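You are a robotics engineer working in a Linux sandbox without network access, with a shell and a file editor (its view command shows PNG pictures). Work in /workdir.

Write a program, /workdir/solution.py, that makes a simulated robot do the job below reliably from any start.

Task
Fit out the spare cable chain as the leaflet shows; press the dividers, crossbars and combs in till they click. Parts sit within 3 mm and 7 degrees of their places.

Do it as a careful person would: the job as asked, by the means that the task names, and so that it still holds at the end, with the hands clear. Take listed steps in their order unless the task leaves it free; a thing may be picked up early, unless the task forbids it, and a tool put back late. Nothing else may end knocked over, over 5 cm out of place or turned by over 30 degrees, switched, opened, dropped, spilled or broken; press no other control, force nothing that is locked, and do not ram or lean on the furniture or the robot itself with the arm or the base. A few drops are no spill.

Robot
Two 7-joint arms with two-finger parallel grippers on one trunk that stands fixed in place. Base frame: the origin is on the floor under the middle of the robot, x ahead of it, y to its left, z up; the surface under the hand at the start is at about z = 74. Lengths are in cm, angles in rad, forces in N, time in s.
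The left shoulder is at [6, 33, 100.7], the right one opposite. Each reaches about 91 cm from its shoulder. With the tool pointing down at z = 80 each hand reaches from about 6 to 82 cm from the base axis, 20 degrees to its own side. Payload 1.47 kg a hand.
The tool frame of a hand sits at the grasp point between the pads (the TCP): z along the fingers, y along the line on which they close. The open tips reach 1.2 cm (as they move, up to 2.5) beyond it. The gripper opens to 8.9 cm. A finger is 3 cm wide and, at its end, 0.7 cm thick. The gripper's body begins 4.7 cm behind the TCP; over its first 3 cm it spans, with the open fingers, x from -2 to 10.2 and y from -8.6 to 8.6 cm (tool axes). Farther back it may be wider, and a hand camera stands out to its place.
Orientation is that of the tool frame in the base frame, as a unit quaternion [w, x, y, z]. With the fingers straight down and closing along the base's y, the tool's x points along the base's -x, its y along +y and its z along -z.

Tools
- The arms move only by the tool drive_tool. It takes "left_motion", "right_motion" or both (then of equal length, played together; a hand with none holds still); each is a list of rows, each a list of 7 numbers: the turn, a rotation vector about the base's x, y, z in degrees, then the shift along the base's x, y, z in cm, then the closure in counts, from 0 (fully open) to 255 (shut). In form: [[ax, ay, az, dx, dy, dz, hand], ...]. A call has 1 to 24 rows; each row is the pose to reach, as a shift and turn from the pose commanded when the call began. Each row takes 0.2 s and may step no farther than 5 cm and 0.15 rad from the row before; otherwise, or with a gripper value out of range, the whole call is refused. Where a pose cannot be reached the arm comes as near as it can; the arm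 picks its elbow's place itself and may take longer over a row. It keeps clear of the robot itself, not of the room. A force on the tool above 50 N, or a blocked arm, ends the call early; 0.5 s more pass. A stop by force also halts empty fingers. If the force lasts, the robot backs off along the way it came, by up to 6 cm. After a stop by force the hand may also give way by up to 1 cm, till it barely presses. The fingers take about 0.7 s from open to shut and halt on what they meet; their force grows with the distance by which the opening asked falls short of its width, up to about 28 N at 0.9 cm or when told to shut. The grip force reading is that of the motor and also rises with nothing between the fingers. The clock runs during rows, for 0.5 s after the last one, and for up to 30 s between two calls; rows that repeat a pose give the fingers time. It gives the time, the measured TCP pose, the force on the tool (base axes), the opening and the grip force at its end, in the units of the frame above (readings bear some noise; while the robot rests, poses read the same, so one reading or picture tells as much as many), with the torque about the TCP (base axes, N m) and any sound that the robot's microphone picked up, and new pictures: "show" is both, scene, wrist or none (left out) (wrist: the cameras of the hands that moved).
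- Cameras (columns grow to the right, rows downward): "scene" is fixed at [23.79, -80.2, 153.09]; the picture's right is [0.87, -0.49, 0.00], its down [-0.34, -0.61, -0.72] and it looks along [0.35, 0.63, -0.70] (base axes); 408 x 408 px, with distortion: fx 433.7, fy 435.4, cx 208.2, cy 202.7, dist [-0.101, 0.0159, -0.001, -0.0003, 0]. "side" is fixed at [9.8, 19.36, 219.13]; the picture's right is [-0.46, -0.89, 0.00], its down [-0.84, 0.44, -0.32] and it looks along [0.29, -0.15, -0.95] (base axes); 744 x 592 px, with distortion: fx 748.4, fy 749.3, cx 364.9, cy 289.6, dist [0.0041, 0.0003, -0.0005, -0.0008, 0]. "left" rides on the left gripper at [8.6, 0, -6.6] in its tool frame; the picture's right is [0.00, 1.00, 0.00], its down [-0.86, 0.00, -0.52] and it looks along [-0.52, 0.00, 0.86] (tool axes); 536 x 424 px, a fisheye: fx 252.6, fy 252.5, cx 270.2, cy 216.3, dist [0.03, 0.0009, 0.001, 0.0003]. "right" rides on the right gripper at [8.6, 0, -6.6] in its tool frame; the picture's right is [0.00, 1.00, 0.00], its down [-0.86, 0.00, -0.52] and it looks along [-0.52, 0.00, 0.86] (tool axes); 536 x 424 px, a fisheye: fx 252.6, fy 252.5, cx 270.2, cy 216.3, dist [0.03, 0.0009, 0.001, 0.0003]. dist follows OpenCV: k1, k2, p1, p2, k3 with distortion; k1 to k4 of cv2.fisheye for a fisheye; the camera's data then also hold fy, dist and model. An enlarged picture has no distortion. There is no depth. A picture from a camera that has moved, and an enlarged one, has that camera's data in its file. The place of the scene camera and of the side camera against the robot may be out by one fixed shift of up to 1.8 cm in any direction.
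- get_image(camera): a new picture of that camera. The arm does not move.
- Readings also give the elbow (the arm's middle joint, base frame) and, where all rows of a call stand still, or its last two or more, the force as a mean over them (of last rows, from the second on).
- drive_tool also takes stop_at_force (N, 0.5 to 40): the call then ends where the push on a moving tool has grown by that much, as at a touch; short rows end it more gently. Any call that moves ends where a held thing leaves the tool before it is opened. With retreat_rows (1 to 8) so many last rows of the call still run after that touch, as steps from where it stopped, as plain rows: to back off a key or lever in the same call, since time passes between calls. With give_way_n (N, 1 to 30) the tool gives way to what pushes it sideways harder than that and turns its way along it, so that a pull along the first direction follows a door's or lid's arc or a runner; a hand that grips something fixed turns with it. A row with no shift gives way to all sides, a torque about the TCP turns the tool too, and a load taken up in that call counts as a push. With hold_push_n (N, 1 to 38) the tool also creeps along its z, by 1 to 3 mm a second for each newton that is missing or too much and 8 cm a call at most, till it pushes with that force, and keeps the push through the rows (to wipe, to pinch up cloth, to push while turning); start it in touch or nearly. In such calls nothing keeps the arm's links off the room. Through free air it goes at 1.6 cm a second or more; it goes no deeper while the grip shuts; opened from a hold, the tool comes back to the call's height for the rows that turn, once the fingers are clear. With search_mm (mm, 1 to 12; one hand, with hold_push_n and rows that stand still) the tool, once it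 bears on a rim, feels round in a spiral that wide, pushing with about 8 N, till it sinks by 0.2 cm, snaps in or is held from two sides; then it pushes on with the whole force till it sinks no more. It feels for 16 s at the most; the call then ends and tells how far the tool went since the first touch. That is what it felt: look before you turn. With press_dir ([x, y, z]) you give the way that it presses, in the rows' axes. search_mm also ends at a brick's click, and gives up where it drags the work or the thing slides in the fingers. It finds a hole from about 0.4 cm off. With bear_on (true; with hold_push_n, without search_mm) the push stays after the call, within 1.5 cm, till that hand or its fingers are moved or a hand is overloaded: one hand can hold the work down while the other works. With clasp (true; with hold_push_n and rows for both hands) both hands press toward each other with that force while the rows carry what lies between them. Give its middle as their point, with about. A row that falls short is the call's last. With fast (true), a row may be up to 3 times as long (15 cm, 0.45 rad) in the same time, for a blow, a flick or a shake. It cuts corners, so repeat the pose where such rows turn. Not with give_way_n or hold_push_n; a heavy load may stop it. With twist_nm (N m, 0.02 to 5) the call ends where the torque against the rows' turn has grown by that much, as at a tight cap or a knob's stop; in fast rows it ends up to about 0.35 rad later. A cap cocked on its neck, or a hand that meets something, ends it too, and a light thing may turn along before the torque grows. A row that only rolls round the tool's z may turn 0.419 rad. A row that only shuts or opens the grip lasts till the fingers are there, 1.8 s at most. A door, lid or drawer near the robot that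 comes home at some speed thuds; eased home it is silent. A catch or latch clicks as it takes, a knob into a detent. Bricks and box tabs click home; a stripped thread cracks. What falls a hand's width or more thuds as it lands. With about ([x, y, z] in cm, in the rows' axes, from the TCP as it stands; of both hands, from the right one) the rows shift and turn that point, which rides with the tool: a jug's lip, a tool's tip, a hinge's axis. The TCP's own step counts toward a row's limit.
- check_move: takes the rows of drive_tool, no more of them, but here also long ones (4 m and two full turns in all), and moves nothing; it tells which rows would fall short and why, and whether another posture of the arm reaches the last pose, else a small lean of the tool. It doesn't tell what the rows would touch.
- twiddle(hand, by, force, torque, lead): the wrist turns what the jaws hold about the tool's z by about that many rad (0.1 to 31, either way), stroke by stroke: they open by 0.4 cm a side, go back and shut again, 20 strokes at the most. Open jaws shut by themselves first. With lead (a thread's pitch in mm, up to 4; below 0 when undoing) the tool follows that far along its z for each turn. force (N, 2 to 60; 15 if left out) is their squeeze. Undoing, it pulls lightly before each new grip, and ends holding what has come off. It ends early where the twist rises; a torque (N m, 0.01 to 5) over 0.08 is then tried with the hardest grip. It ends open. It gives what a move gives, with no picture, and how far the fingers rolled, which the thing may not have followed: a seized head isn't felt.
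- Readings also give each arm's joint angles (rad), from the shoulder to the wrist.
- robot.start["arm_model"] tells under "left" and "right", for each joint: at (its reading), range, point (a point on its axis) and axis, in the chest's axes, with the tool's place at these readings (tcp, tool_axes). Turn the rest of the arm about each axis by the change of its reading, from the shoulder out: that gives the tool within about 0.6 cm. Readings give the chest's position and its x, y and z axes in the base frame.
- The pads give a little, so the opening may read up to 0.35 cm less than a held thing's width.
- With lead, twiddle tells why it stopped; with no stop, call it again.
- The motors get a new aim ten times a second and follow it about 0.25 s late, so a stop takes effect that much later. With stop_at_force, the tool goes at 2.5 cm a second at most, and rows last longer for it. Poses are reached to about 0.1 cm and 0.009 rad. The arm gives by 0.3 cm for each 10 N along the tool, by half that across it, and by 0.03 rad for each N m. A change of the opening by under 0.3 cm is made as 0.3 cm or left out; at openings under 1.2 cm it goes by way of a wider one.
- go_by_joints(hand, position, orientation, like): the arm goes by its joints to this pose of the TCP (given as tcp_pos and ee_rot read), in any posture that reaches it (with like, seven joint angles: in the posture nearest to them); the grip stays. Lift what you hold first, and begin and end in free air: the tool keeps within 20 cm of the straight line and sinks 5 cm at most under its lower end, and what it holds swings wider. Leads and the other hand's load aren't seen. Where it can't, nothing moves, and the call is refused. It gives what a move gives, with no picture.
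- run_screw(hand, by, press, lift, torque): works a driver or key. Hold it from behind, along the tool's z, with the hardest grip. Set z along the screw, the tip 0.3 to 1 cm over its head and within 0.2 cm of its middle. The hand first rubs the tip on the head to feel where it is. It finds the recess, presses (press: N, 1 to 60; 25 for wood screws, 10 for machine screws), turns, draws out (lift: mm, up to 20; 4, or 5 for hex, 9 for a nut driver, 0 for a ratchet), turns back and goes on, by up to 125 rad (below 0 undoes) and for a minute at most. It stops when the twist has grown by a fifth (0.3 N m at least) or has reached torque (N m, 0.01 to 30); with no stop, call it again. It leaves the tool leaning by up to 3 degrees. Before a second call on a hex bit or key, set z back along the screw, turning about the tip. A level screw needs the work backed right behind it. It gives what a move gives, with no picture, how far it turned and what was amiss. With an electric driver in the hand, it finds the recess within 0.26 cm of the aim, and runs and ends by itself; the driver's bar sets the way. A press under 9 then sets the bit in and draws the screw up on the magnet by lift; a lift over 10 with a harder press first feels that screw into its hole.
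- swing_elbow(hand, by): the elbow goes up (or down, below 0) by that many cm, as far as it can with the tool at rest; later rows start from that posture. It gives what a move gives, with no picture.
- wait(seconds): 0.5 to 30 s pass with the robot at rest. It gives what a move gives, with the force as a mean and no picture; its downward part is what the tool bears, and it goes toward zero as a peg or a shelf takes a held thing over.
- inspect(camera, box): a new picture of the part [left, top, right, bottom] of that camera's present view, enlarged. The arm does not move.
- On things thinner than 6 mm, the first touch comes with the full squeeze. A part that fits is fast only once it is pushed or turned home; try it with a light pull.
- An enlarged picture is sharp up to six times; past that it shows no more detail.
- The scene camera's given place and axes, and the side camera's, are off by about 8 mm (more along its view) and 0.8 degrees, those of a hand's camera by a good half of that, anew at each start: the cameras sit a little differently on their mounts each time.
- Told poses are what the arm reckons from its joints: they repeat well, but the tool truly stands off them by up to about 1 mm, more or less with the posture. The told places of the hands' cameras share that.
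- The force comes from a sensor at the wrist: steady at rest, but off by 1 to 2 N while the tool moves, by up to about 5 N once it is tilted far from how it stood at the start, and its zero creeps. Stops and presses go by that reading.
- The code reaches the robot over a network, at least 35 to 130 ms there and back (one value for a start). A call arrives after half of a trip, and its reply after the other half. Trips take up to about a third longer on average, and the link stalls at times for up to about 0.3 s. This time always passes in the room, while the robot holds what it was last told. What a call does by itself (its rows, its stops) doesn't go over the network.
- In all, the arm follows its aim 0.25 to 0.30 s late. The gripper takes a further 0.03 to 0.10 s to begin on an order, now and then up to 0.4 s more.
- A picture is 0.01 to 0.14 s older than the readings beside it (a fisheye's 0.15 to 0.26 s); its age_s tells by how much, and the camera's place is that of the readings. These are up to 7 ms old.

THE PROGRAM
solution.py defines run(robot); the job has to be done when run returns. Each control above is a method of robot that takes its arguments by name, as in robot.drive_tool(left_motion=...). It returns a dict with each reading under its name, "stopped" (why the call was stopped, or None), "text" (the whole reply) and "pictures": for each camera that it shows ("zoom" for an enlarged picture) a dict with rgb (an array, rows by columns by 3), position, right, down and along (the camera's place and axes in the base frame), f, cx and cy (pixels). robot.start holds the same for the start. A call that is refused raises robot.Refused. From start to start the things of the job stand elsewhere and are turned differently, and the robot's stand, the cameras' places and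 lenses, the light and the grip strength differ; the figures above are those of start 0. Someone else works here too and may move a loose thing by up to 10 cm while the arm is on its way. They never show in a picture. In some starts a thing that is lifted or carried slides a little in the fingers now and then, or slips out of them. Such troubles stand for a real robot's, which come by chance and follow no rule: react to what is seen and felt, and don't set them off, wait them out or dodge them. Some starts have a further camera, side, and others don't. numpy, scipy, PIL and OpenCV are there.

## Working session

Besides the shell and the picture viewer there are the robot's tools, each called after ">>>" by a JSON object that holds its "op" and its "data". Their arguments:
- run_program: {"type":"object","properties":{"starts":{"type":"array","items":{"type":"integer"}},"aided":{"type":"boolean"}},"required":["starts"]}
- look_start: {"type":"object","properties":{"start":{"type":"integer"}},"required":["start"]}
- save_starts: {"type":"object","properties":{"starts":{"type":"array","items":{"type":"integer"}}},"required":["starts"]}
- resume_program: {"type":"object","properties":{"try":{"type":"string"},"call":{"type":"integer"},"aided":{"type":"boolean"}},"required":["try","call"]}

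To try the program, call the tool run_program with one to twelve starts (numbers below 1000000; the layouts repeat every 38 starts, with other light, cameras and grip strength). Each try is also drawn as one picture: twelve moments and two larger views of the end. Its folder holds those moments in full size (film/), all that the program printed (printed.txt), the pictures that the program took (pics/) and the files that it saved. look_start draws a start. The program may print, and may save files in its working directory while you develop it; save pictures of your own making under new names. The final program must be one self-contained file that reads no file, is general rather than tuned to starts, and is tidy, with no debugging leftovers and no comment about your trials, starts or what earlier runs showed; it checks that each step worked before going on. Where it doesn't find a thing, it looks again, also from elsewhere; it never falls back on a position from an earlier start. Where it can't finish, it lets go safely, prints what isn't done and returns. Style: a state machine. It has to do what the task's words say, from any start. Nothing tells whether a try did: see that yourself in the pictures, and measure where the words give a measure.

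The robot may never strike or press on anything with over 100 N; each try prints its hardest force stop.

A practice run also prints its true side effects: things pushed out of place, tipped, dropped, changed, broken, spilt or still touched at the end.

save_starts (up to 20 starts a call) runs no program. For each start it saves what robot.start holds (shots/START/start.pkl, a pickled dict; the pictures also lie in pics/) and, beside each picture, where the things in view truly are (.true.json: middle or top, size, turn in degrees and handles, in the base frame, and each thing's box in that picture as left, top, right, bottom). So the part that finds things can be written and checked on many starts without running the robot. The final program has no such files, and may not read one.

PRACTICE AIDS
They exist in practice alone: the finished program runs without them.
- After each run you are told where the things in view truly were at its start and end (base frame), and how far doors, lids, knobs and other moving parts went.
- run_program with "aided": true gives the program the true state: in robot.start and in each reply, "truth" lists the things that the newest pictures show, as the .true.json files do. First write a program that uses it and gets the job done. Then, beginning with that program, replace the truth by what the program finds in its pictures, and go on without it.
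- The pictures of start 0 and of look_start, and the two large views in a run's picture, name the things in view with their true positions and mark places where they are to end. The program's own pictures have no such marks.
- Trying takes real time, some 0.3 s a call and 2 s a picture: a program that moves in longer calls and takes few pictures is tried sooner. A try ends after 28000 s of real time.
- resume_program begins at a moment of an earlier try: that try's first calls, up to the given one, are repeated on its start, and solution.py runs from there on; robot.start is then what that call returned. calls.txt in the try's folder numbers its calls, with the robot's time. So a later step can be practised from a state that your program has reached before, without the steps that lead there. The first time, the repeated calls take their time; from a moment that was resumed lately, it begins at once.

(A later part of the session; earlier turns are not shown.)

```bash
cd /workdir && cat src/h_job.py
```

```text
# ---------------------------------------------------------------------------
# The job, as a state machine: each state is a method that returns the next one.
# ---------------------------------------------------------------------------
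ORDER = (DIVIDERS, SHELVES, CROSSBARS, COMBS)
ENTRY = {DIVIDERS: 0.65, SHELVES: 1.8, CROSSBARS: 0.7, COMBS: 0.65}     # height over its seat at which a part enters
# Places (x, y to the arm's own side) and forward leans of the camera for a survey, and shifts for further ones.
SPOTS = np.array([(60, 42, 12), (76, 42, 22), (76, 14, 22), (60, 14, 12), (43, 14, 9), (43, 42, 9)], float)
SPOT_SHIFTS = np.array([(0, 0, 0), (-6, -13, 0), (-3, 9, 8)], float)
PRESSES = (8, 14, 19, 24, 28, 32, 36)   # N
TRIALS = ((0.13, 0), (-0.13, 0), (0, 0.2), (0, -0.2), (0.26, 0), (-0.26, 0))    # shifts for a shelf that does not enter
PATIENCE = 20       # setbacks in a row before the job is given up


class Job:
    def __init__(self, robot):
        self.link = Link(robot)
        self.arms = [Arm(self.link, hand) for hand in HANDS]
        self.world = World()
        self.state = self.calibrate
        self.thing = self.arm = self.plan = self.seat = None
        self.surveys = self.fresh_surveys = self.setbacks = self.clicks = self.pops = 0

    def run(self):
        while self.state:
            try:
                self.state = self.state()
            except Setback as setback:
                print(f"{self.state.__name__}: {setback}")
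                self.setbacks += 1
                if self.thing:
                    self.thing.setbacks += 1
                self.state = self.recover if self.setbacks < PATIENCE + 6 else None
            self.heed_pops()
        for kind in ORDER:
            if self.open_seats(kind):
                print(f"Not done: {len(self.open_seats(kind))} x {kind.name}")

    # -- what is to be done ---------------------------------------------------
    def open_seats(self, kind):
        taken = [thing.seat for thing in self.world.of(kind) if thing.seat is not None]
        return [seat for seat in SEATS[kind] if all(gap(seat, other)[0] > 1 for other in taken)]

    def due(self):
        """The kind of part whose turn it is."""
        return next((kind for kind in ORDER if self.open_seats(kind)), None)

    def heed_pops(self):
        """A pop tells that one of the clicked parts near the hand has come loose."""
        if self.link.pops > self.pops:
            self.pops, self.clicks = self.link.pops, self.link.clicks
            for thing in self.world.things:
                if thing.seat is not None and thing.kind is not SHELVES:
                    thing.shaken |= bool(np.linalg.norm((thing.T - self.arm.T)[:2, 3]) < thing.shape.radius + 3)

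    def planner(self, thing=None):
        thing = thing or self.thing
        ready = thing.kind is self.due() and not set(self.world.strays()) - {thing}
        return Planner(self.world, self.arms, thing, self.open_seats(thing.kind) if ready else [])

    # -- getting about --------------------------------------------------------
    def other(self, arm):
        return self.arms[self.arms.index(arm) - 1]

    def rise(self, arm):
        if arm.aim[2, 3] < SAFE - 1.5:
            arm.glide(above(arm, arm.aim))

    def swing(self, arm, goal, q):
        """Go to the goal by the joints; by way of another posture if something is in the way."""
        joints, relief = arm.joints, self.world.relief(arm.load)

        def clear(first, last):
            poses = joints.forward(np.linspace(first, last, 24))[0][2:-2]
            load = apply(poses @ arm.hold, arm.load.shape.skin(1.0)) if arm.load else poses[:, :3, 3]
            return (relief.clearance(load, 1.2).min() > 1.5
                    and fits_in(relief, raised(poses, -1.5), arm.opening, 1.0).all())

        vias = RANDOM.normal(arm.q + RANDOM.uniform(0.1, 0.9, (600, 1)) * (q - arm.q), RANDOM.uniform(0.1, 0.5, (600, 1)))
        vias = np.clip(vias, joints.low + 0.2, joints.high - 0.2)
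        stops = joints.forward(vias)[0]
        costs = sum(gap(T, stops)[0] + 10 * np.linalg.norm(vias - angles, axis=1) for T, angles in ((arm.T, arm.q), (goal, q)))
        usable = (stops[:, 2, 3] > SAFE + 3) & (stops[:, 0, 3] > 32) & (joints.stretch(stops) < joints.SPAN - 1)
        ways = [[]] + [[(stops[k], vias[k])] for k in np.argsort(costs) if usable[k]]
        refusals = 0
        for way in ways:
            way = way + [(goal, q)]
            postures = [arm.q] + [angles for _, angles in way]
            if refusals < 5 and all(map(clear, postures, postures[1:])):
                try:
                    for T, angles in way:
                        arm.swing(T, angles)
                    return
                except Refusal:
                    refusals += 1
        raise Setback(f"the {arm.hand} arm finds no free way")

    def travel(self, arm, goal, q=None, alone=True):
        """Take the arm to a pose at a safe height, with the other one out of its way."""
        if alone:
            self.park(self.other(arm))
        self.rise(arm)
        if q is None:
            (q,), (strain,) = arm.joints.postures(goal[None, None])
            if not np.isfinite(strain):
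                raise Setback(f"the {arm.hand} arm cannot reach its goal")
        self.swing(arm, goal, q)

    def park(self, arm):
        if gap(arm.aim, arm.home)[0] > 1:
            self.travel(arm, arm.home, alone=False)

    def visit(self, arm, spot):
        x, y, lean = spot
        turned = HALF_TURN @ turn(Y, lean) @ DOWN
        self.travel(arm, shift(np.array([x, y * arm.side, TABLE + 39]) - apply(turned, MOUNT[:3, 3])) @ turned)

    # -- states: looking ------------------------------------------------------
    def calibrate(self):
        for arm in self.arms[::-1]:
            for spot in SPOTS[[5, 0, 4, 1]]:
                if arm.mount is MOUNT:
                    self.visit(arm, spot)
                    arm.calibrate()
        return self.survey

    def survey(self):
        views = []
        for arm in self.arms:
            own = []
            for spot in SPOTS + SPOT_SHIFTS[self.surveys % len(SPOT_SHIFTS)]:
                self.visit(arm, spot)
                own += [arm.picture(box_) for box_ in ((85, 15, 315, 245), (225, 15, 455, 245))]
            arm.white = table_colour([view.rgb for view in own])
            views += [View(view.rgb, view.f, view.centre, view.T, view.blockers, arm.white) for view in own]
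        self.surveys += 1
        self.fresh_surveys += 1
        self.world.update(views)
        return self.choose

    def choose(self):
        """Settle on the next part: one that has come loose or lies in the chain, else the handiest that is due."""
        world, kind = self.world, self.due()
        self.thing = next((thing for thing in world.things if thing.shaken), None)
        if self.setbacks >= PATIENCE:
            return self.finish
        if self.thing:
            return self.revisit
        if kind is None:
            return self.finish
        wanted = world.strays() or [thing for thing in world.of(kind) if thing.seat is None]
        if self.fresh_surveys < (0 if not world.missing() else 2 if wanted else 4):
            return self.survey
        if not wanted:
            return self.finish
        self.thing = min(wanted, key=lambda thing: 2 * thing.setbacks + 6 * bool(world.burdens(thing))
                         + world.crowding(thing) - thing.place[2])
        return self.locate

    def look_at(self, radii):
        """Close views of the part from two sides; one pair for each radius."""
        thing, planner = self.thing, self.planner()
        points = apply(thing.T, thing.shape.skin(thing.shape.radius / 3))
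        lookouts = [(arm, found) for arm in self.arms for found in [planner.lookout(arm, thing.place, points)] if found]
        if not lookouts:
            raise Setback(f"no view of the {thing.kind.name}")
        arm, (poses, q, _) = min(lookouts, key=lambda entry: entry[1][2] - 0.01 * entry[0].side * thing.place[1])
        self.arm = arm
        self.travel(arm, poses[0], q)
        for radius in radii:
            views = []
            for T in poses:
                arm.glide(T)
                views.append(arm.zoom(thing.place, thing.shape.radius + radius))
            yield views
            poses = poses[::-1]

    def locate(self):
        if self.setbacks >= PATIENCE:
            return self.finish
        expected = self.thing.place
        for views in self.look_at((5, 13)):
            if self.world.relocate(self.thing, views):
                if np.linalg.norm(self.thing.place - expected) < 2.5:
                    return self.decide
                self.setbacks += 0.25
                return self.locate
        self.world.things.remove(self.thing)
        self.world.vanished.append(self.thing)
        self.world.update(views)
        self.fresh_surveys = 1
        raise Setback(f"the {self.thing.kind.name} is not where it was")

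    def decide(self):
        """Plan how to get hold of the part, or first shift it or what lies on it."""
        thing, planner = self.thing, self.planner()
        if self.clicked() and apart(thing.shape, thing.T, self.world.chain @ self.seat) < 0.6:
            return self.check
        for burden in self.world.burdens(thing):
            if burden.setbacks <= thing.setbacks:
                self.thing = burden
                self.setbacks += 0.25
                return self.locate
        self.plan = planner.pick()
        if self.plan is None or self.plan.cost > 10:
            nudge = planner.nudge()
            if nudge and (self.plan is None or nudge[0] + 7 < self.plan.cost + thing.setbacks):
                self.plan = nudge[1:]
                return self.nudge
        if self.plan is None:
            raise Setback(f"no way to get at the {thing.kind.name}")
        return self.pick

    def approach(self, arm, tool, q, opening):
        """Stop short of a tool pose at the part, and look whether it is still as it was. Gives the
        pose, corrected by what the arm's own camera sees."""
        thing, self.arm = self.thing, arm
        self.travel(arm, above(arm, back(tool, HOVER)), q)
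        arm.jaws(opening)
        arm.glide(back(tool, HOVER))
        view = arm.zoom(thing.place, thing.shape.radius + 2.5)
        fit = self.world.verify(thing, thing.T, view, [0.17, 0.17, 0.04])
        if fit is None:
            return tool
        if fit.score < 0.45 or apart(thing.shape, fit.T, thing.T) > 0.7:
            raise Setback(f"the {thing.kind.name} does not lie as it did")
        return fit.T @ inverse(thing.T) @ tool

    # -- states: getting hold of a part ---------------------------------------
    def pick(self):
        thing, plan = self.thing, self.plan
        arm = plan.arm
        thing.misses.append(thing.T @ plan.grasp)
        tool = self.approach(arm, thing.T @ plan.grasp, plan.q, plan.opening)
        arm.glide(back(tool, 3.0))
        if arm.move(tool, 0.3, stop_at_force=5) and gap(arm.T, tool)[0] > 0.25:
            raise Setback(f"the fingers met something on their way to the {thing.kind.name}")
        if plan.pinch.rate(plan.grasp[None])[0][0] < 0.45:
            arm.touch_down(back(tool, -0.3), plan.pinch.dip(plan.opening) - 0.05)
        arm.grip(thing, plan.pinch, inverse(arm.T) @ tool @ inverse(plan.grasp))
        if arm.move(raised(arm.aim, 4), 0.5, stop_at_force=12):
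            raise Setback(f"the {thing.kind.name} is caught or has slipped")
        self.rise(arm)
        thing.misses, thing.jams = [], []
        return self.measure

    def nudge(self):
        """Shove the part to an open place with the shut finger tips."""
        arm, first, last, q, end = self.plan
        self.thing.misses.append(first)
        tool = self.approach(arm, first, q, 0)
        arm.glide(back(tool, 3.0))
        if arm.move(back(tool, 0.2), 0.3, stop_at_force=4):
            raise Setback(f"the fingers met something beside the {self.thing.kind.name}")
        arm.touch_down(back(tool, -0.2), 0.04)
        start, way = arm.T, (last - first)[:3, 3]
        length = np.linalg.norm(way)
        arm.move(shift(way + 0.3 * unit(way)) @ arm.aim, 0.4 if length > 3 else 0.2, stop_at_force=6)
        share = (arm.T - start)[:3, 3] @ way / length ** 2
        if share < 0.7:
            self.thing.jams.append(way)
        self.thing.T = blend(self.thing.T, end, share)
        arm.move(shift(-0.3 * unit(way)) @ back(arm.T, 0.1))
        arm.glide(back(arm.aim, 4))
        self.setbacks += 0.5
        return self.locate

    def measure(self):
        """See how the part sits in the hand, and choose what to do with it."""
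        arm, planner = self.arm, self.planner()
        arm.measure()
        grasp = inverse(arm.hold)
        bite, _, cost = arm.pinch.rate(grasp[None])
        cost = setting_cost(self.thing.kind, arm.pinch, grasp[None], bite, cost, 1.5)
        costs, seats = planner.settings(arm, arm.pinch, grasp[None], cost, -0.15)
        if np.isfinite(costs[0]):
            self.seat = seats[0]
            return self.carry
        self.plan = planner.passing(arm, arm.pinch, grasp) if planner.seats else None
        return self.hand_over if self.plan else self.lay

    def hand_over(self):
        _, pinch, taking, (part, q_giver, q_taker) = self.plan
        thing, giver, taker = self.thing, self.arm, self.other(self.arm)
        giving = part @ inverse(giver.hold)
        self.travel(giver, giving, q_giver)
        giver.measure()
        part = giver.T @ giver.hold
        taker.jaws(pinch.width + 1.0)
        self.travel(taker, shift(0, 8 * taker.side, 0) @ back(part @ taking, 7), q_taker, alone=False)
        taker.glide(back(part @ taking, 5))
        view = taker.zoom(part[:3, 3], thing.shape.radius + 1.5).reduced(1, gripper(giver.T, giver.opening))
        fit = fit_edges(thing.shape, best_shift(thing.shape, part, [view], [0.12] * 3, 0.06), [view],
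                        (0.15, 0.12, 0.08, 0.06, 0.05), belief(part, [0.02] * 3 + [0.08] * 3))
        if fit.score > 0.45:
            part = fit.T
        taker.glide(back(part @ taking, 3))
        if taker.move(part @ taking, 0.3, stop_at_force=5):
            taker.glide(back(taker.aim, 6))
            raise Setback("the hands met")
        try:
            taker.grip(thing, pinch, inverse(taking))
        except Setback:
            taker.glide(back(taker.aim, 6))
            raise
        self.arm = taker
        giver.release(1.0)
        giver.glide(back(giver.aim, 6))
        giver.glide(shift(0, 8 * giver.side, 0) @ giver.aim)
        self.park(giver)
        return self.measure

    def leave(self, arm):
        """Open the jaws, and take the part to lie on whatever is under them."""
        thing = arm.load
        thing.T = self.world.relief(thing).settled(thing.shape, (arm.T @ arm.hold)[None])[0]
        arm.release(1.0)

    def lay(self):
        """Lay the part down at an open place that both arms reach."""
        arm = self.arm
        found = self.planner().laying(arm, inverse(arm.hold))
        if not found:
            raise Setback(f"no place to lay the {self.thing.kind.name} down")
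        part, q = found
        tool = part @ inverse(arm.hold)
        self.travel(arm, above(arm, tool), q)
        arm.glide(raised(tool, 1.2))
        arm.move(raised(tool, -0.1), 0.15, stop_at_force=4)
        self.leave(arm)
        arm.glide(back(arm.aim, 4))
        self.setbacks += 0.5
        return self.locate if self.planner().seats else self.choose

    # -- states: putting it in ------------------------------------------------
    def seated(self):
        """The tool's pose with the held part at its seat."""
        return self.world.chain @ self.seat @ inverse(self.arm.hold)

    def carry(self):
        arm = self.arm
        tool = self.seated()
        over = above(arm, tool)
        self.travel(arm, over, arm.joints.postures(np.array([[over, tool]]))[0][0])
        return self.align

    def align(self):
        """Over the seat, see the chain and the part with the same camera."""
        arm, world = self.arm, self.world
        for height in (7.0, 2.5):
            arm.glide(raised(self.seated(), ENTRY[self.thing.kind] + height))
            place = (world.chain @ self.seat)[:3, 3]
            world.refit_chain([arm.zoom(place, 9)], place, self.thing)
            if height > 5:
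                arm.measure()
        return self.insert

    def proud(self):
        """How high the held part is over its seat."""
        return (self.arm.T @ self.arm.hold - self.world.chain @ self.seat)[2, 3]

    def clicked(self):
        return self.link.clicks > self.clicks

    def feel(self):
        """Feel for the place with the held part. Tells whether it sank in or is held from two sides."""
        touch = self.proud()
        held = self.arm.move(self.arm.aim, hold_push_n=8, search_mm=5, press_dir=[0, 0, -1])
        return self.proud() < (0.6 if held or self.proud() < touch - 0.3 else 0.4)

    def insert(self):
        """Lower the part into its place. If it comes down on the rim, feel for the place; a shelf, which
        could lever the dividers out, is lifted and tried a little to one side instead."""
        arm, shelf = self.arm, self.thing.kind is SHELVES
        self.clicks = self.link.clicks
        for x, y in ((0, 0), *TRIALS[:shelf * len(TRIALS)]):
            goal = shift(x, y, 0) @ self.seated()
            arm.glide(raised(goal, ENTRY[self.thing.kind] + 0.4))
            arm.move(raised(goal, -0.2), 0.12, stop_at_force=5)
            if self.proud() < 0.4 or (not shelf and self.feel()) or self.clicked():
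                return self.let_go if shelf else self.press
            arm.glide(raised(arm.aim, ENTRY[self.thing.kind] + 0.4 - self.proud()))
        raise Setback(f"the {self.thing.kind.name} does not go in")

    def force_home(self):
        """Press straight down, harder and harder, till there is a click or the tool slips."""
        arm, start = self.arm, self.arm.T
        for force in PRESSES:
            if self.clicked() or gap(start, arm.T)[0] > 0.6 or arm.bear(force):
                break
        arm.move(arm.T)

    def press(self):
        """Press the held part home. If it does not give at all, it may stand on the rim after all."""
        touch = self.proud()
        self.force_home()
        if not self.clicked() and self.proud() > touch - 0.3:
            self.feel()
            self.force_home()
        return self.let_go

    def let_go(self):
        arm = self.arm
        self.thing.T = self.world.chain @ self.seat
        arm.release(0.6)
        arm.glide(back(arm.aim, 2.5), 1.0)
        arm.glide(raised(arm.aim, 5))
        return self.check

    def in_place(self, views):
        thing = self.thing
        fits = filter(None, (self.world.verify(thing, thing.T, view, [0.1, 0.1, 0.08]) for view in views))
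        return any(fit.score > 0.55 and apart(thing.shape, fit.T, thing.T) < 0.45 for fit in fits)

    def check(self):
        """See that the part sits in its place, and that it has clicked."""
        arm, thing = self.arm, self.thing
        if not self.in_place([arm.zoom(thing.place, thing.shape.radius + 1.5)]):
            views = next(self.look_at((4,)))
            self.world.refit_chain(views, thing.place, thing)
            thing.T = self.world.chain @ self.seat
            if not self.in_place(views):
                raise Setback(f"the {thing.kind.name} is not in its place")
        if thing.kind is not SHELVES and not self.clicked():
            return self.push
        thing.seat, self.setbacks, self.clicks = self.seat, 0, self.link.clicks
        return self.choose

    def revisit(self):
        """Go back to a fitted part that may have come loose, unless another one covers it."""
        thing = self.thing
        if not self.planner().pushing():
            thing.shaken = False
            return self.choose
        self.seat, thing.seat = thing.seat, None
        self.clicks = self.link.clicks
        if not self.in_place(next(self.look_at((4,)))):
            thing.shaken = False
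            raise Setback(f"the {thing.kind.name} has left its place")
        return self.push

    def push(self):
        """Press a part that stands in its place home with the shut finger tips."""
        thing, shaken = self.thing, self.thing.shaken
        thing.shaken = False
        found = self.planner().pushing()
        if not found:
            raise Setback(f"no way to press the {thing.kind.name}")
        self.arm, tool, q = found
        tool = self.approach(self.arm, tool, q, 0)
        self.arm.glide(raised(tool, 3))
        self.arm.glide(raised(tool, 0.8))
        if self.arm.move(raised(tool, -0.3), 0.12, stop_at_force=5) and (self.arm.T - tool)[2, 3] < 0.5:
            self.force_home()
        self.arm.glide(raised(self.arm.aim, 7.5))
        if shaken:
            self.clicks = -1    # one that was fast all along takes the push without a sound
        if not self.clicked():
            raise Setback(f"the {thing.kind.name} does not click")
        return self.check

    # -- states: after a setback, and at the end ------------------------------
    def recover(self):
        """Draw back, and go on from whatever is the case."""
        lost = False
        for arm in self.arms:
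            arm.aim = arm.T
            if arm.load:
                arm.jaws(0)
                lost = arm.opening < 0.15
                if lost:
                    self.leave(arm)
            if arm.aim[2, 3] < SAFE - 1.5:
                arm.glide(raised(arm.aim, 2) if arm.load else back(arm.aim, 3), 1.0)
                self.rise(arm)
        self.arm = next((arm for arm in self.arms if arm.load), self.arm)
        if self.arm and self.arm.load:
            if self.setbacks >= PATIENCE + 2 or self.thing.setbacks % 5 == 0:
                return self.put_down
            return self.measure if self.thing.setbacks % 5 < 3 and self.setbacks < PATIENCE else self.lay
        if self.setbacks % 5 >= 4 and not lost:
            return self.survey
        return self.locate if self.thing in self.world.things and (lost or self.thing.setbacks % 2) else self.choose

    def put_down(self):
        """Lower whatever the hand holds straight down till it rests, and let go."""
        arm = self.arm
        arm.move(raised(arm.aim, TABLE - arm.aim[2, 3]), 0.4, stop_at_force=4)
        self.leave(arm)
        arm.glide(raised(arm.aim, 4))
        return self.locate

    def finish(self):
        for arm in self.arms:
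            self.park(arm)
        return None


def run(robot):
    Job(robot).run()
```

```bash
cd /workdir && sed -n 258,295p src/g_plan.py; cat src/a_base.py; cat src/c_models.py
```

```text
        table = np.full((len(grasps), min(len(takings), 30)), np.inf)
        chosen = evenly(len(takings), 30) if len(takings) > 60 else np.arange(table.shape[1])
        for column, k in enumerate(chosen):
            open_angle = np.flatnonzero(grasps[:, :3, 2] @ takings[k, :3, 2] < 0.4)
            points = apply(inverse(takings[k]) @ grasps[open_angle], corners).reshape(-1, 3).astype(np.float32)
            distance = fingers(round(theirs.width + 0.5, 1)).distance(points).reshape(-1, len(corners)).min(1)
            table[open_angle, column] = np.where(distance > 0.25, costs[k] + 2 * np.maximum(0.6 - distance, 0), np.inf)
        return table, takings[chosen]

    def meeting(self, arm, grasp, taking):
        """Where the part changes hands: its pose, and the joint angles of giver and taker."""
        taker = self.other(arm)
        across = unit(grasp[:3, 2] - taking[:3, 2]) * -arm.side
        between = grasp[:3, 2] + taking[:3, 2]
        between = between if np.linalg.norm(between) > 0.2 else -(grasp[:3, 0] + 0.5 * taking[:3, 0])
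        own = frame(between - (between @ across) * across, across)
        turns = turn(Y, np.array([180, 160, 140, 120, 200, 100, 70, 40, 0, -40, -80, -120])) @ inverse(own)
        parts = np.concatenate([shift(x, 0, SAFE + 3) @ turns for x in (44, 52)])
        giving = np.stack([parts @ grasp, back(parts @ grasp, 7)], 1)
        taken = np.stack([back(parts @ taking, 7), parts @ taking], 1)
        (q_giver, strain_giver), (q_taker, strain_taker) = arm.joints.postures(giving), taker.joints.postures(taken)
        costs = strain_giver + strain_taker
        for tools in (*giving.transpose(1, 0, 2, 3), *taken.transpose(1, 0, 2, 3)):
            costs[~fits_in(self.relief, raised(tools, -2.5), 5.0, 1.0)] = np.inf
        k = costs.argmin()
        return (parts[k], q_giver[k], q_taker[k]) if np.isfinite(costs[k]) else None

    def passing(self, arm, pinch, grasp, least=0.3):
        """How the other arm takes the part over: (cost, its pinch, its grasp, the meeting), or None."""
        theirs = self.takings(self.other(arm))[0]
        table, takings = self.passings(arm, pinch, grasp[None])
        for k in np.argsort(table[0])[:min(8, np.isfinite(table).sum())]:
            if hands_apart(grasp, pinch.width, takings[k], theirs.width) > least:
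                meeting = self.meeting(arm, grasp, takings[k])
                if meeting:
                    return table[0, k], theirs, takings[k], meeting
        return None

"""Fit out the spare cable chain: four dividers, two shelves, five crossbars, two combs.

The hand cameras are calibrated on their own fingers and survey the table. Parts are located by
fitting their edges to the pictures, grasps are planned against a height map, and a part that
does not lie as it has to go in is passed from one hand to the other. A state machine (Job)
leads each part through look, pick, pass, set, press and check.
"""
import itertools
from functools import cached_property, lru_cache

import cv2
import numpy as np
from scipy import ndimage
from scipy.spatial import ConvexHull
from scipy.spatial.transform import Rotation

# ---------------------------------------------------------------------------
# Poses are 4 x 4 matrices (or stacks of them) in the base frame; lengths are in cm.
# ---------------------------------------------------------------------------
HANDS = ("left", "right")
X, Y, Z = np.eye(3)
RANDOM = np.random.default_rng(0)


def unit(v):
    v = np.asarray(v, float)
    return v / np.maximum(np.linalg.norm(v, axis=-1, keepdims=True), 1e-12)


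def pose(rot=np.eye(3), pos=np.zeros(3)):
    rot, pos = np.asarray(rot), np.asarray(pos)
    T = np.zeros(np.broadcast_shapes(rot.shape[:-2], pos.shape[:-1]) + (4, 4))
    T[..., :3, :3], T[..., :3, 3], T[..., 3, 3] = rot, pos, 1
    return T


def shift(*pos):
    return pose(pos=np.hstack(pos))


def twist(v):
    """The pose of a rotation vector v[:3] (rad) and a shift v[3:]."""
    v = np.array(v, float)
    return pose(Rotation.from_rotvec(v[..., :3]).as_matrix(), v[..., 3:])


def untwist(T):
    return np.concatenate([Rotation.from_matrix(T[..., :3, :3]).as_rotvec(), T[..., :3, 3]], -1)


def turn(axis, degrees):
    return pose(Rotation.from_rotvec(np.radians(degrees)[..., None] * unit(axis)).as_matrix())


def inverse(T):
    R = np.swapaxes(T[..., :3, :3], -1, -2)
    return pose(R, -(R @ T[..., :3, 3:])[..., 0])


def apply(T, points):
    moved = np.asarray(points, float) @ np.swapaxes(T[..., :3, :3], -1, -2)
    return moved + (T[:3, 3] if T.ndim == 2 else T[:, None, :3, 3])


def frame(z, y, pos=np.zeros(3)):
    """The pose whose z axis is z and whose y axis is as near y as can be."""
    z = unit(z)
    x = unit(np.cross(y, z))
    return pose(np.stack(np.broadcast_arrays(x, np.cross(z, x), z), -1), pos)


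def gap(A, B):
    """Distance (cm) and angle (degrees) between two poses."""
    v = untwist(inverse(A) @ B)
    return np.linalg.norm(v[..., 3:], axis=-1), np.degrees(np.linalg.norm(v[..., :3], axis=-1))


def blend(A, B, share):
    """The pose (or poses) that share of the way from A to B."""
    share = np.asarray(share, float)[..., None]
    v = Rotation.from_matrix(B[:3, :3] @ A[:3, :3].T).as_rotvec()
    return pose(Rotation.from_rotvec(v * share).as_matrix() @ A[:3, :3], A[:3, 3] + share * (B - A)[:3, 3])


def angle(a, b):
    return np.degrees(np.arccos(np.clip((unit(a) * unit(b)).sum(-1), -1, 1)))


def scatter(T, spread, count):
    """T itself and random poses round it; spread holds six deviations in T's own frame."""
    steps = RANDOM.normal(size=(count, 6)) * spread
    steps[0] = 0
    return T @ twist(steps)


DOWN = turn(Y, 180)
HALF_TURN = turn(Z, 180)


# ---------------------------------------------------------------------------
# The things of the job, and the gripper
# ---------------------------------------------------------------------------
PITCH = 6.2         # of the chain's links, which follow one another along its y axis
FLOOR = 1.2         # top of the links' floor bars over the table
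COMB_Y = 18.75      # of the slots in the end brackets
DIVIDER_X = 1.8     # of the slots in the floor bars


def divider_solids():
    prongs = [prism([(s * 0.54, 0.4), (s * 1.3, 0.4), (s * 1.3, 2.2), (s * 0.76, 2.2), (s * 0.54, 1.8)],
                    1, (-0.2, 0.2)) for s in (-1, 1)]
    return [box(2.0, 0.88, (-2.2, -1.6)), box(2.6, 1.2, (-1.6, -1.3)), box(2.6, 0.4, (-1.3, 0.4)), *prongs]


def comb_solids():
    solids = [box(0.88, 6.0, (-1.9, -1.3)), box(1.2, 8.8, (-1.3, -0.1))]
    for y in 1.3 * np.arange(-3, 4):
        solids += [box(1.2, (y - 0.3, y + 0.3), (-0.1, 1.5)), box(1.2, (y - 0.5, y + 0.5), (1.5, 1.9))]
    return solids


def crossbar_solids():
    return [box(2.2, 11.6, (0.0, 0.7))] + [box(1.8, (s * 4.4, s * 4.9), (-0.7, 0.0)) for s in (-1, 1)]


def shelf_solids():
    return [box(2.4, 3.0, 0.4)] + [box(1.0, (s * 1.5, s * 2.6), 0.4) for s in (-1, 1)]


def slab(xs, ys, zs, columns=(), rows=()):
    """A slab with a hole wherever one of the columns (from x, to x) crosses one of the rows."""
    x, y = [xs[0], *np.ravel(columns), xs[1]], [ys[0], *np.ravel(rows), ys[1]]
    return ([box(xs, y[k:k + 2], zs) for k in range(0, len(y), 2)]
            + [box(x[k:k + 2], row, zs) for row in rows for k in range(0, len(x), 2)])


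def spans(middles, length):
    return [(m - length / 2, m + length / 2) for m in middles]


def chain_floor():
    solids = [box(14.8, 42, (0, 0.4))]
    for y in (-COMB_Y, *PITCH * np.arange(-2, 3), COMB_Y):
        slots = {PITCH: (spans((-DIVIDER_X, DIVIDER_X), 1.0), spans([y], 2.1)),
                 COMB_Y: (spans([0], 6.12), spans([y], 1.0))}.get(abs(y), ())
        solids += slab((-5, 5), (y - 1.6, y + 1.6), (0.41, FLOOR), *slots)
    return solids


def chain_walls():
    solids = []
    for side in (-1, 1):
        x = (side * 5.0, side * 5.8)
        for y in PITCH * np.arange(-2, 3):
            solids.append(box(x, (y - 1.18, y + 1.18), (0.4, 5.1)))
        for y in PITCH * np.arange(-1.5, 2):
            solids.append(box(x, (y - 1.92, y + 1.92), (0.4, 5.8)))
        for s in (-1, 1):
            outline = [(13.58, 0.4), (20.35, 0.4), (20.35, 2.5), (17.45, 5.8), (13.58, 5.8)]
            solids.append(prism([(s * y, z) for y, z in outline], 0, x))
    return solids


def divider_holder_solids():
    ribs = [box((s * 2.8, s * 3.85), (3.5, 10.1), (0.87, 1.9)) for s in (-1, 1)]
    pockets = slab((-7.5, 7.5), (-10.5, 2.2), (0.87, 1.6), spans((-3.3, 3.3), 2.2), spans((-7.5, -1.0), 1.05))
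    return [box(15, 21, (0, 0.87)), *pockets, *ribs]


def rounded(half, front, back, radius, both):
    """Outline (x, z) of a plate with round corners at its front, or at both ends."""
    t = np.linspace(0, np.pi / 2, 5)
    side = list(zip(half - radius * (1 - np.sin(t)), front - radius * (1 - np.cos(t))))
    side += [(x, front + back - z) for x, z in side[::-1]] if both else [(half, back)]
    return side + [(-x, z) for x, z in side[::-1]]


DIVIDER = Shape(divider_solids(), 0.1, 0.05)
COMB = Shape(comb_solids(), 0.15, 0.05)
CROSSBAR = Shape(crossbar_solids(), 0.15, 0.06)
SHELF = Shape(shelf_solids(), 0.1, 0.04, alike=(np.eye(4), HALF_TURN, turn(X, 180), turn(Y, 180)))
CHAIN_FLOOR = Shape(chain_floor(), 0.2, 0.03)
CHAIN_WALLS = Shape(chain_walls())
DIVIDER_HOLDER = Shape(divider_holder_solids(), 0.3, 0.03)
COMB_HOLDER = Shape([box(27, 5, (0, 1.0)),
                     *slab((-13.5, 13.5), (-2.5, 2.5), (1.0, 1.7), spans((-7, 7), 6.2), spans([0], 1.05))], 0.3, 0.03)
FINGER_TIP = Shape([prism(rounded(1.47, -0.12, -3.86, 0.29, True), 1, (0, 0.2)),
                    prism(rounded(1.59, 0, -3.99, 0.38, False), 1, (0.2, 0.7))])
LEAFLET = Shape([box(19.3, 42, (0, 0.4)),
                 prism([(-9.65, 0.4), (9.25, 26.5), (9.65, 26.2), (-9.1, 0.4)], 1, (-21, 21))], 0.5)

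OPEN = 8.89         # the gripper's widest opening
PER_COUNT = 0.035   # and how much it closes for each count
MOUNT = frame([-0.517, 0, 0.856], [-0.856, 0, -0.517], [8.6, 0, -6.6])      # of a hand's camera, as built
PALM = Shape([box(4.6, 10.4, (-8, -4.6)), prism([(-2.3, -5), (2.3, -5), (3.7, -15), (-3.7, -15)], 1, (-5.2, 5.2)),
              box((-5.6, 0), 3.4, (-12, -8.3)),
              np.vstack([apply(MOUNT, box(3.2, 3.2, (-3.0, 0.1))), box((2, 4), 3.2, (-15, -11))]),
              prism(5 * np.c_[np.cos(np.arange(8) * np.pi / 4), np.sin(np.arange(8) * np.pi / 4)], 2, (-30, -15))])


def tip_of(opening):
    """How far the finger tips reach beyond the TCP."""
    return np.sqrt(30.25 - (opening / 2 - 0.9) ** 2) - 2.984


@lru_cache(maxsize=32)
def finger_tips(opening):
    side = shift(0, opening / 2, tip_of(opening))
    lean = turn(Y, -0.14)
    return Shape.joined([(FINGER_TIP, lean @ side), (FINGER_TIP, lean @ HALF_TURN @ side)], 0.08)


@lru_cache(maxsize=64)
def fingers(opening):
    """Both fingers with their links."""
    y, z = opening / 2, tip_of(opening)
    knee = np.array([5.35, -3.9]) + opening * np.array([0.365, -0.3])
    links = [(y + 0.5, z - 3.9), (y + 1.7, z - 3.9), knee + [0, 0.5], knee - [0, 0.9], (5.2, -10), (1.4, -7.5)]
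    side = [box(3.18, (y, y + 0.7), (z - 4, z - 0.38)),
            prism(rounded(1.59, z, z - 0.5, 0.38, False), 1, (y, y + 0.7)),
            box(1.58, (y + 0.7, y + 1.39), (z - 4, z - 1.14)),
            box(2.9, (y + 0.5, y + 1.7), (z - 5.1, z - 3.9)),
            prism([(y + 0.5, z - 4.5), (y + 1.7, z - 4.5), (2.6, -7.5), (1.4, -7.5)], 0, (-1.8, 1.8)),
            prism(links, 0, (-0.8, 0.8))]
    return Shape(side + [apply(HALF_TURN, solid) for solid in side])


def gripper(T, opening):
    return [(fingers(round(opening, 1)), T), (PALM, T)]
```

```bash
cd /workdir && cat src/e_world.py
```

```text
# ---------------------------------------------------------------------------
# What stands and lies on the table
# ---------------------------------------------------------------------------
TABLE = 74.0
AREA = np.array([[15.0, -66.0], [102.0, 68.0]])     # corners of a field that holds the table's top
PLANAR = [0.002, 0.002, 0.2, 1.5, 1.5, 0.05]        # play of a thing that stands on it
PATCH_CELL = 0.25
LEVELS = (1.2, 3.0, 5.8)                            # heights over the table at which parts are looked for


class Kind:
    """A sort of thing. rests: the ways in which it lies on a flat top."""

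    def __init__(self, name, shape, colour, count, rests=()):
        self.name, self.shape, self.colour, self.count, self.rests = name, shape, colour, count, rests


DIVIDERS = Kind("divider", DIVIDER, "grey", 4, [turn(X, 97), turn(Y, 90)])
SHELVES = Kind("shelf", SHELF, "yellow", 2, [np.eye(4)])
CROSSBARS = Kind("crossbar", CROSSBAR, "blue", 5, [np.eye(4), turn(Y, 180), turn(Y, 90)])
COMBS = Kind("comb", COMB, "orange", 2, [turn(Y, 90)])
PARTS = (SHELVES, COMBS, CROSSBARS, DIVIDERS)
FIXTURES = (Kind("leaflet", LEAFLET, None, 1), Kind("divider holder", DIVIDER_HOLDER, "wood", 1),
            Kind("comb holder", COMB_HOLDER, "wood", 1))


class Thing:
    def __init__(self, kind, T):
        self.kind, self.shape, self.T = kind, kind.shape, T
        self.seat = None        # once it is fitted
        self.shaken = False     # whether it may have come loose since
        self.setbacks = 0
        self.misses = []        # the tool poses with which it could not be picked up
        self.jams = []          # the ways in which it could not be shoved

    @property
    def place(self):
        return self.T[:3, 3]


class Relief:
    """A height map of some bodies on the table."""
    CELL = 0.15

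    def __init__(self, bodies, floor=TABLE):
        self.heights = np.full(np.ceil((AREA[1] - AREA[0]) / self.CELL).astype(int)[::-1], floor, np.float32)
        self.grown = {0: self.heights}
        for shape, T in bodies:
            for corners, faces in zip(shape.solids, shape.faces):
                tops = faces @ inverse(T)
                tops = tops[tops[:, 2] > 0.1]
                tops = -tops / tops[:, 2:3]
                corners = apply(T, corners)
                slopes = np.c_[tops[:, :2] * self.CELL, tops[:, :2] @ AREA[0] + tops[:, 3]]
                paint(self.heights, (corners[:, :2] - AREA[0]) / self.CELL,
                      np.vstack([slopes, [0, 0, corners[:, 2].max()]]))

    def clearance(self, points, margin=0.0):
        """How high the points lie over whatever is within margin of them sideways (below 0: pared by that much)."""
        cells = round(margin / self.CELL)
        if cells not in self.grown:
            disc = cv2.getStructuringElement(cv2.MORPH_ELLIPSE, (2 * abs(cells) + 1,) * 2)
            self.grown[cells] = (cv2.dilate if cells > 0 else cv2.erode)(self.heights, disc)
        rows, columns = self.heights.shape
        u, v = (np.clip((points[..., k] - (AREA[0, k] - self.CELL / 2)) / self.CELL, 0, n - 1).astype(np.int32)
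                for k, n in ((0, columns), (1, rows)))
        return points[..., 2] - self.grown[cells].take(v * columns + u)

    def settled(self, shape, poses):
        """The poses, raised or lowered till the shape rests on the relief."""
        poses = poses.copy()
        poses[:, 2, 3] -= self.clearance(apply(poses, shape.skin(shape.radius / 3))).min(1)
        return poses

    def rested(self, shape, T):
        """The pose, tipped and lowered till the shape bears on three points round its centre of mass."""
        points, middle = apply(T, shape.skin(shape.radius / 14)), apply(T, shape.middle)
        sunk = -self.clearance(points, -0.15)
        planes = ConvexHull(np.c_[(points - middle)[:, :2], sunk][sunk < 0.6], qhull_options="QJ").equations
        planes = planes[planes[:, 2] > 0.1]
        x, y, _, lift = -(planes / planes[:, 2:3])[np.argmax(planes[:, 3] / planes[:, 2])]
        return shift(middle + lift * Z) @ twist([y, -x, 0, 0, 0, 0]) @ shift(-middle) @ T


def patches(views, colour, height, least):
    """The patches of a colour in the plane at that height, as arrays of points, the largest first."""
    xs, ys = (np.arange(a, b, PATCH_CELL) for a, b in AREA.T)
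    grid = np.stack(np.broadcast_arrays(xs[:, None], ys, height), -1)
    tinted, seen = np.zeros((2, *grid.shape[:2]))
    for view in views:
        reach = view.on_plane(box((0, view.size[0]), (0, view.size[1]), 0)[:, :2], height)[:, :2]
        low, high = (np.maximum((bound - AREA[0]) / PATCH_CELL, 0).astype(int) for bound in (reach.min(0), reach.max(0)))
        part = np.s_[low[0]:high[0], low[1]:high[1]]
        if grid[part].size:
            shown = view.shows(grid[part])
            tinted[part] += shown * sample(view.tint(colour), view.project(grid[part]))
            seen[part] += shown
    mask = cv2.morphologyEx((tinted > 0.4 * seen + 0.01).astype(np.uint8), cv2.MORPH_OPEN, np.ones((2, 2), np.uint8))
    count, labels = cv2.connectedComponents(cv2.dilate(mask, np.ones((3, 3), np.uint8)))
    labels *= mask
    sizes = np.bincount(labels.ravel(), minlength=count) * PATCH_CELL ** 2
    return [grid[labels == k] for k in 1 + np.argsort(-sizes[1:]) if sizes[k] >= least]


def rectangle(points, sides):
    """The pose of the rectangle (sides along its x and y) that covers most of the points, and their area."""
    best = (0, None)
    size = np.round(np.array(sides) / PATCH_CELL).astype(int)
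    for T in turn(Z, np.arange(-90, 90, 2.0)):
        flat = (points @ T[:3, :3])[:, :2]
        low = flat.min(0)
        bins = [np.arange(a, b + 2 * PATCH_CELL, PATCH_CELL) for a, b in zip(low, flat.max(0))]
        counts = np.histogram2d(*flat.T, bins)[0].astype(np.float32)
        covered = cv2.boxFilter(counts, -1, tuple(map(int, size[::-1])), normalize=False, borderType=cv2.BORDER_CONSTANT)
        if covered.max() > best[0]:
            middle = np.argwhere(covered >= 0.998 * covered.max()).mean(0)
            best = covered.max(), T @ shift(low + (middle + 0.25) * PATCH_CELL, 0)
    return best[1], best[0] * PATCH_CELL ** 2


class World:
    def __init__(self):
        self.chain = self.anchor = None     # the chain's pose: as the latest close view shows it, and as surveyed
        self.things = []
        self.vanished = []                  # the parts that a close look did not find again

    def of(self, kind):
        return [thing for thing in self.things if thing.kind is kind]

    def loose(self):
        return [thing for thing in self.things if thing.kind in PARTS and thing.seat is None]

    def missing(self):
        return self.chain is None or any(len(self.of(kind)) < kind.count for kind in PARTS + FIXTURES)

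    def strays(self):
        """The loose parts that lie in or on the chain."""
        return [thing for thing in self.loose() if
                (np.abs(apply(inverse(self.chain) @ thing.T, thing.shape.skin(1.0))[:, :2]) < [5.2, 20.5]).all(1).any()]

    def burdens(self, thing):
        """The loose parts that lie on top of this one."""
        own = Relief([(thing.shape, thing.T)], TABLE - 9)
        return [other for other in self.loose() if other is not thing and other.place[2] > thing.place[2]
                and (own.clearance(apply(other.T, other.shape.skin(0.4))) < 8).mean() > 0.04]

    def crowding(self, thing):
        """How high, on average, the things round a part stand over the table."""
        points = apply(thing.T, thing.shape.skin(1.0))
        return (points[:, 2] - self.relief(thing).clearance(points, 2.4)).mean() - TABLE

    def bodies(self, skip=None, near=None, within=0.0):
        found = [(thing.shape, thing.T) for thing in self.things if thing is not skip]
        if self.chain is not None:
            found += [(CHAIN_FLOOR, self.chain), (CHAIN_WALLS, self.chain)]
        return [(shape, T) for shape, T in found
                if near is None or np.linalg.norm(T[:3, 3] - near) < shape.radius + within]

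    def relief(self, skip=None):
        return Relief(self.bodies(skip))

    def best_views(self, views, shape, T, scale, count, skip=None, slack=1.5):
        """Cuts of the views that show most of the shape at T."""
        points = apply(T, shape.skin(shape.radius / 3))
        blockers = self.bodies(skip, T[:3, 3], shape.radius + 12)
        rated = []
        for view in sorted(views, key=lambda v: -v.holds(v.project(points)).mean())[:count + 3]:
            cut = view.cut(T[:3, 3], shape.radius + slack, scale, blockers)
            if cut:
                share = cut.shows(points, 0.5).mean()
                rated.append((share, share * view.scale(T[:3, 3]) ** 0.5 * unit(view.eye - T[:3, 3])[2], cut))
        return [cut for share, _, cut in sorted(rated, key=lambda r: -r[1]) if share > 0.2][:count]

    def update(self, views):
        """Check what is known against views of (part of) the table, and look for what is missing."""
        if self.chain is None and not self.find_chain(views):
            return
        self.things = [thing for thing in self.things if thing.seat is not None or self.confirm(thing, views)]
        for kind in FIXTURES:
            if not self.of(kind):
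                self.find_fixture(kind, views)
        for least, level, kind in itertools.product((0.7, 0.5), LEVELS, PARTS):
            while len(self.of(kind)) < kind.count and self.find_parts(kind, views, level, least):
                pass

    def confirm(self, thing, views):
        """Whether the thing may still be where it was."""
        shape = thing.shape
        cuts = self.best_views(views, shape, thing.T, 14, 2, thing)
        points = apply(thing.T, shape.skin(shape.radius / 3))
        if not cuts or cuts[0].shows(points, 0.5).mean() < 0.6:
            return True
        spread = [0.1] * 3 + [0.3] * 3 if thing.kind.rests else PLANAR
        fit = fit_edges(shape, thing.T, cuts, (0.4, 0.25, 0.15, 0.1), belief(thing.T, spread), 0.1)
        if fit.score > 0.5 and apart(shape, fit.T, thing.T) > 0.4:
            thing.T = fit.T
        return fit.score > 0.5

    def verify(self, thing, T, view, spread):
        """The fit of a thing in one close view, within about the spread (base axes) of T; None if
        the view shows too little of it."""
        cut = view.cut(T[:3, 3], thing.shape.radius + 1.5, 40, self.bodies(thing, T[:3, 3], 15))
        if not cut or cut.shows(apply(T, thing.shape.skin(thing.shape.radius / 5)), 0.5).mean() < 0.3:
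            return None
        T = best_shift(thing.shape, T, [cut], spread, 0.06)
        fit = fit_edges(thing.shape, T, [cut], (0.15, 0.12, 0.08, 0.06, 0.05), belief(T, [0.03] * 3 + list(spread)))
        fit.score = 0.8 * fit.score + 0.2 * colour_merit(thing.shape, fit.T, cut, cut.tint(thing.kind.colour))
        return fit

    def relocate(self, thing, views):
        """Refine a loose part's pose, and what stands near it, on close views; if it has been moved, look
        for it on the patches of its colour round about. Tells whether it is there."""
        shape, kind = thing.shape, thing.kind
        if (np.abs(apply(inverse(self.chain), thing.place)[:2]) < [11, 25]).all():
            self.refit_chain(views, thing.place, None)
        ground, best = Ground(self, thing), Fit(thing.T, 0.0, 0)

        def refine(guess):
            nonlocal best
            cuts = self.best_views(views, shape, guess, 30, 2, thing)
            if cuts and all(apart(shape, guess, other.T) > 1 for other in self.of(kind) if other is not thing):
                fit = ground.fit(kind, guess, cuts, [cut.tint(kind.colour) for cut in cuts])
                best = fit if fit.score > best.score else best

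        def seek(patch):
            fresh = self.fit_patch(kind, patch, views, ground, thing)
            if fresh:
                refine(fresh.T)

        refine(thing.T)
        seek(apply(thing.T, shape.skin(0.5)))
        if best.score < 0.65 or apart(shape, best.T, thing.T) > 0.5:
            for level in LEVELS:
                for patch in self.unexplained(kind, views, level, thing) if level == LEVELS[0] or best.score < 0.65 else ():
                    if np.linalg.norm(patch.mean(0) - thing.place) < 13 and best.score < 0.85:
                        seek(patch)
            seek(apply(best.T, shape.skin(0.5)))
        if best.score > 0.5:
            thing.T = face_up(shape, best.T, self.best_views(views, shape, best.T, 30, 2, thing))
            thing.score = best.score
        return best.score > 0.5

    def refit_chain(self, views, place, skip):
        """Refine the chain's pose on what close views show of it round a place."""
        blockers = [body for body in self.bodies(skip, place, 20) if body[0] is not CHAIN_FLOOR]
        cuts = list(filter(None, (view.cut(place, 10, 30, blockers) for view in views)))
        start = best_shift(CHAIN_FLOOR, self.anchor, cuts, [0.25, 0.25, 0.08], 0.07)
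        fit = fit_edges(CHAIN_FLOOR, start, cuts, (0.12, 0.1, 0.08, 0.06, 0.05),
                        belief(self.anchor, [0.002, 0.002, 0.004, 0.2, 0.2, 0.05]), 0.03 * (len(cuts) > 1))
        good = fit.score > 0.35 and fit.count > 60
        if good:
            self.chain = fit.T
            for thing in self.things:
                if thing.seat is not None:
                    thing.T = self.chain @ thing.seat
        return good

    def find_chain(self, views):
        fits = []
        for patch in patches([view.reduced(0.4) for view in views], "black", TABLE + 2.5, 150):
            guess, area = rectangle(patch, (11.6, 40.7))
            if area > 0.6 * len(patch) * PATCH_CELL ** 2 and guess[0, 3] > AREA[0, 0] + 15:
                guess = shift(0, 0, TABLE) @ guess
                cuts = self.best_views(views, CHAIN_FLOOR, guess, 12, 6)
                for start in guess @ pose(pos=[[-1, 0, 0], [0, 0, 0], [1, 0, 0]]):
                    walled = [cut.reduced(1, [(CHAIN_WALLS, start)]) for cut in cuts]
                    fits.append(fit_edges(CHAIN_FLOOR, start, walled, (1.2, 0.8, 0.5, 0.3, 0.15, 0.1),
                                          belief(start, PLANAR), 0.05))
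        fit = max(fits, key=lambda f: f.score, default=None)
        if fit and fit.score > 0.35:
            self.chain = self.anchor = pose(fit.T[:3, :3], [*fit.T[:2, 3], TABLE])
        return self.chain is not None

    def find_fixture(self, kind, views):
        shape, guesses = kind.shape, []
        if kind.colour:
            sides = np.ptp(shape.corners, axis=0)[:2]
            small = [view.reduced(0.4, self.bodies()) for view in views]
            for patch in patches(small, kind.colour, TABLE + 1.3, 0.5 * sides.prod()):
                T, area = rectangle(patch, sides)
                if area > 0.55 * sides.prod():
                    guesses += list(shift(0, 0, TABLE) @ T @ shape.alike)
        else:
            spots = [[x, y, TABLE] for x in np.arange(80, 102, 1.5) for y in np.arange(-30, 35, 2.0)]
            grid = (pose(pos=spots)[:, None] @ turn(Z, np.arange(-21, 22, 3.0))).reshape(-1, 4, 4)
            cuts = self.best_views(views, shape, shift(np.mean(spots, 0)), 3, 6, slack=15)
            guesses = search(shape, grid, cuts, PLANAR, None, 60, 3, 4.0) if cuts else []
        fits = [fit_edges(shape, T, self.best_views(views, shape, T, 10, 4), (0.8, 0.5, 0.3, 0.15, 0.1),
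                          belief(T, PLANAR), 0.3) for T in guesses]
        fit = max(fits, key=lambda f: f.score, default=None)
        if fit and fit.score > (0.3 if kind.colour else 0.45):
            self.things.append(Thing(kind, fit.T))
            self.things[-1].score = fit.score

    def unexplained(self, kind, views, level, skip=None):
        """The patches of a part's colour, at that level, that none of the known parts accounts for."""
        level += kind is SHELVES
        small = [view.reduced(0.5, [body for body in self.bodies() if body[0] in (LEAFLET, CHAIN_WALLS)]) for view in views]
        taken = Relief([(thing.shape, thing.T) for thing in self.of(kind) if thing is not skip], TABLE - 1)
        smallest = 0.1 * kind.shape.radius ** 2
        rest = [patch[taken.clearance(patch, 0.9) > level + 0.5]
                for patch in patches(small, kind.colour, TABLE + level, smallest)[:kind.count + 8]]
        return [patch for patch in rest if len(patch) * PATCH_CELL ** 2 > smallest]

    def find_parts(self, kind, views, level, least):
        """Fit the part to the unexplained patches of its colour, and keep the fits that score at least
        that much, or more where one has vanished before. Tells whether there were any."""
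        ground, known = Ground(self), len(self.things)
        fits = [self.fit_patch(kind, patch, views, ground) for patch in self.unexplained(kind, views, level)]
        for fit in sorted(filter(None, fits), key=lambda f: -f.score):
            free = all(apart(kind.shape, fit.T, other.T) > 1.5 for other in self.of(kind))
            doubt = sum(0.1 for other in self.vanished if other.kind is kind and gap(other.T, fit.T)[0] < 3)
            if DEBUG: print("   cand", kind.name, level, fit.T[:3, 3].round(1), "%.2f" % fit.score, fit.terms)
            if fit.score > min(least + doubt, 0.7) and free and len(self.of(kind)) < kind.count:
                self.things.append(Thing(kind, fit.T))
                self.things[-1].score = fit.score
        return len(self.things) > known

    def fit_patch(self, kind, patch, views, ground, skip=None):
        """The likeliest pose of a part on a patch: lying flat if that fits well, else leaning."""
        shape, middle = kind.shape, patch.mean(0)
        doubt = 0.15 + 0.5 * max(0.0, shape.radius - np.linalg.norm(patch - middle, axis=1).max())
        cuts = self.best_views(views, shape, shift(middle), 14, 3, skip, np.ptp(patch, axis=0).max() / 4 + doubt)
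        if not cuts:
            return None
        tints = [cut.tint(kind.colour) for cut in cuts]
        rounds = [(np.repeat(turn(Z, np.arange(0, 360, 6.0)) @ rest, 30, 0), ground.fixed, 60) for rest in kind.rests]
        rounds.append((pose(Rotation.random(8000, RANDOM).as_matrix()), ground.whole, 200))
        best = None
        for turns, relief, keep in rounds:
            spots = middle + (patch[RANDOM.choice(len(patch), len(turns))] - middle) * RANDOM.random((len(turns), 1))
            guesses = relief.settled(shape, pose(pos=RANDOM.normal(spots, doubt)) @ turns)
            for guess in search(shape, guesses, cuts[:2], [0.3] * 3 + [0.5] * 3, tints[:2], keep, 3, 1.5):
                fit = ground.fit(kind, guess, cuts, tints)
                best = fit if best is None or fit.score > best.score else best
            if best.score > 0.8:
                break
        return best


class Ground:
    """What a loose part may rest on: the fixtures, or these and the other parts."""

    def __init__(self, world, skip=None):
        loose = [thing.shape for thing in world.things if thing.kind in PARTS]
        self.fixed = Relief([body for body in world.bodies() if body[0] not in loose])
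        self.whole = world.relief(skip)

    def unrest(self, shape, T):
        """By how much (cm) the shape at T sinks into the fixtures, or lacks support round its centre of mass."""
        points = apply(T, shape.skin(shape.radius / 8))
        ways = turn(Z, np.arange(0, 360, 30.0))[:, :3, 0]
        beyond = (points - apply(T, shape.middle)) @ ways.T > -0.1
        lacking = np.where(beyond, self.whole.clearance(points, 0.15)[:, None], 9).min(0).max()
        return max(lacking - 0.15, -np.percentile(self.fixed.clearance(points), 4) - 0.15, 0)

    def fit(self, kind, guess, cuts, tints):
        """Refine a loose part's pose, both free and laid flat, and rate how well it fits and rests."""
        shape = kind.shape
        reaches = np.geomspace(0.35, 1.8 / max(cut.scale(guess[:3, 3]) for cut in cuts), 5)
        points = apply(guess, shape.skin(shape.radius / 3))
        level_ground = np.ptp(points[:, 2] - self.whole.clearance(points, 0.3)) < 0.1
        priors = [(belief(guess, [0.15] * 3 + [0.3] * 3), 0.15 if level_ground else 0.03)]
        for rank, rest in enumerate(kind.rests):
            ups = (rest @ shape.alike)[:, 2, :3] @ guess[:3, :3].T
            up = ups[ups[:, 2].argmax()]
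            if angle(up, Z) < 35:
                level = turn(np.cross(up, Z), angle(up, Z))[:3, :3]
                flat = self.fixed.settled(shape, pose(level @ guess[:3, :3], guess[:3, 3])[None])[0]
                priors.append((belief(flat, [0.005, 0.005, 0.2, 0.5, 0.5, 0.05]), 0.05 * (rank > 0)))

        def rated(prior, odds):
            fit = fit_edges(shape, prior[0], cuts, reaches, prior, 0.05)
            colour = np.mean([colour_merit(shape, fit.T, cut, tint) for cut, tint in zip(cuts, tints)])
            fit.terms = np.round([fit.score, colour, self.unrest(shape, fit.T), odds], 2)
            fit.score = 0.7 * fit.score + 0.3 * colour - 0.25 * min(self.unrest(shape, fit.T), 1) - odds
            return fit

        fits = [rated(*prior) for prior in priors]
        if not level_ground and fits[0].score > 0.45 and self.unrest(shape, fits[0].T) < 0.3:
            T = fits[0].T
            for _ in range(2):
                resting = self.fixed.rested(shape, T)
                if apart(shape, resting, T) > 0.7:
                    break
                fits.append(rated(belief(resting, [0.01, 0.01, 0.2, 0.5, 0.5, 0.02]), 0))
                T = fits[-1].T
            fits[0].score -= 0.06 * any(apart(shape, fits[0].T, fit.T) < 0.5 for fit in fits[1:])
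        best = max(fits, key=lambda f: f.score)
        heights = np.append(self.fixed.clearance(apply(best.T, shape.skin(shape.radius / 8)), -0.15), 0)
        best.T = shift(0, 0, max(-np.percentile(heights[heights > -0.5], 4) - 0.04, 0)) @ best.T
        return best


DEBUG = False
```

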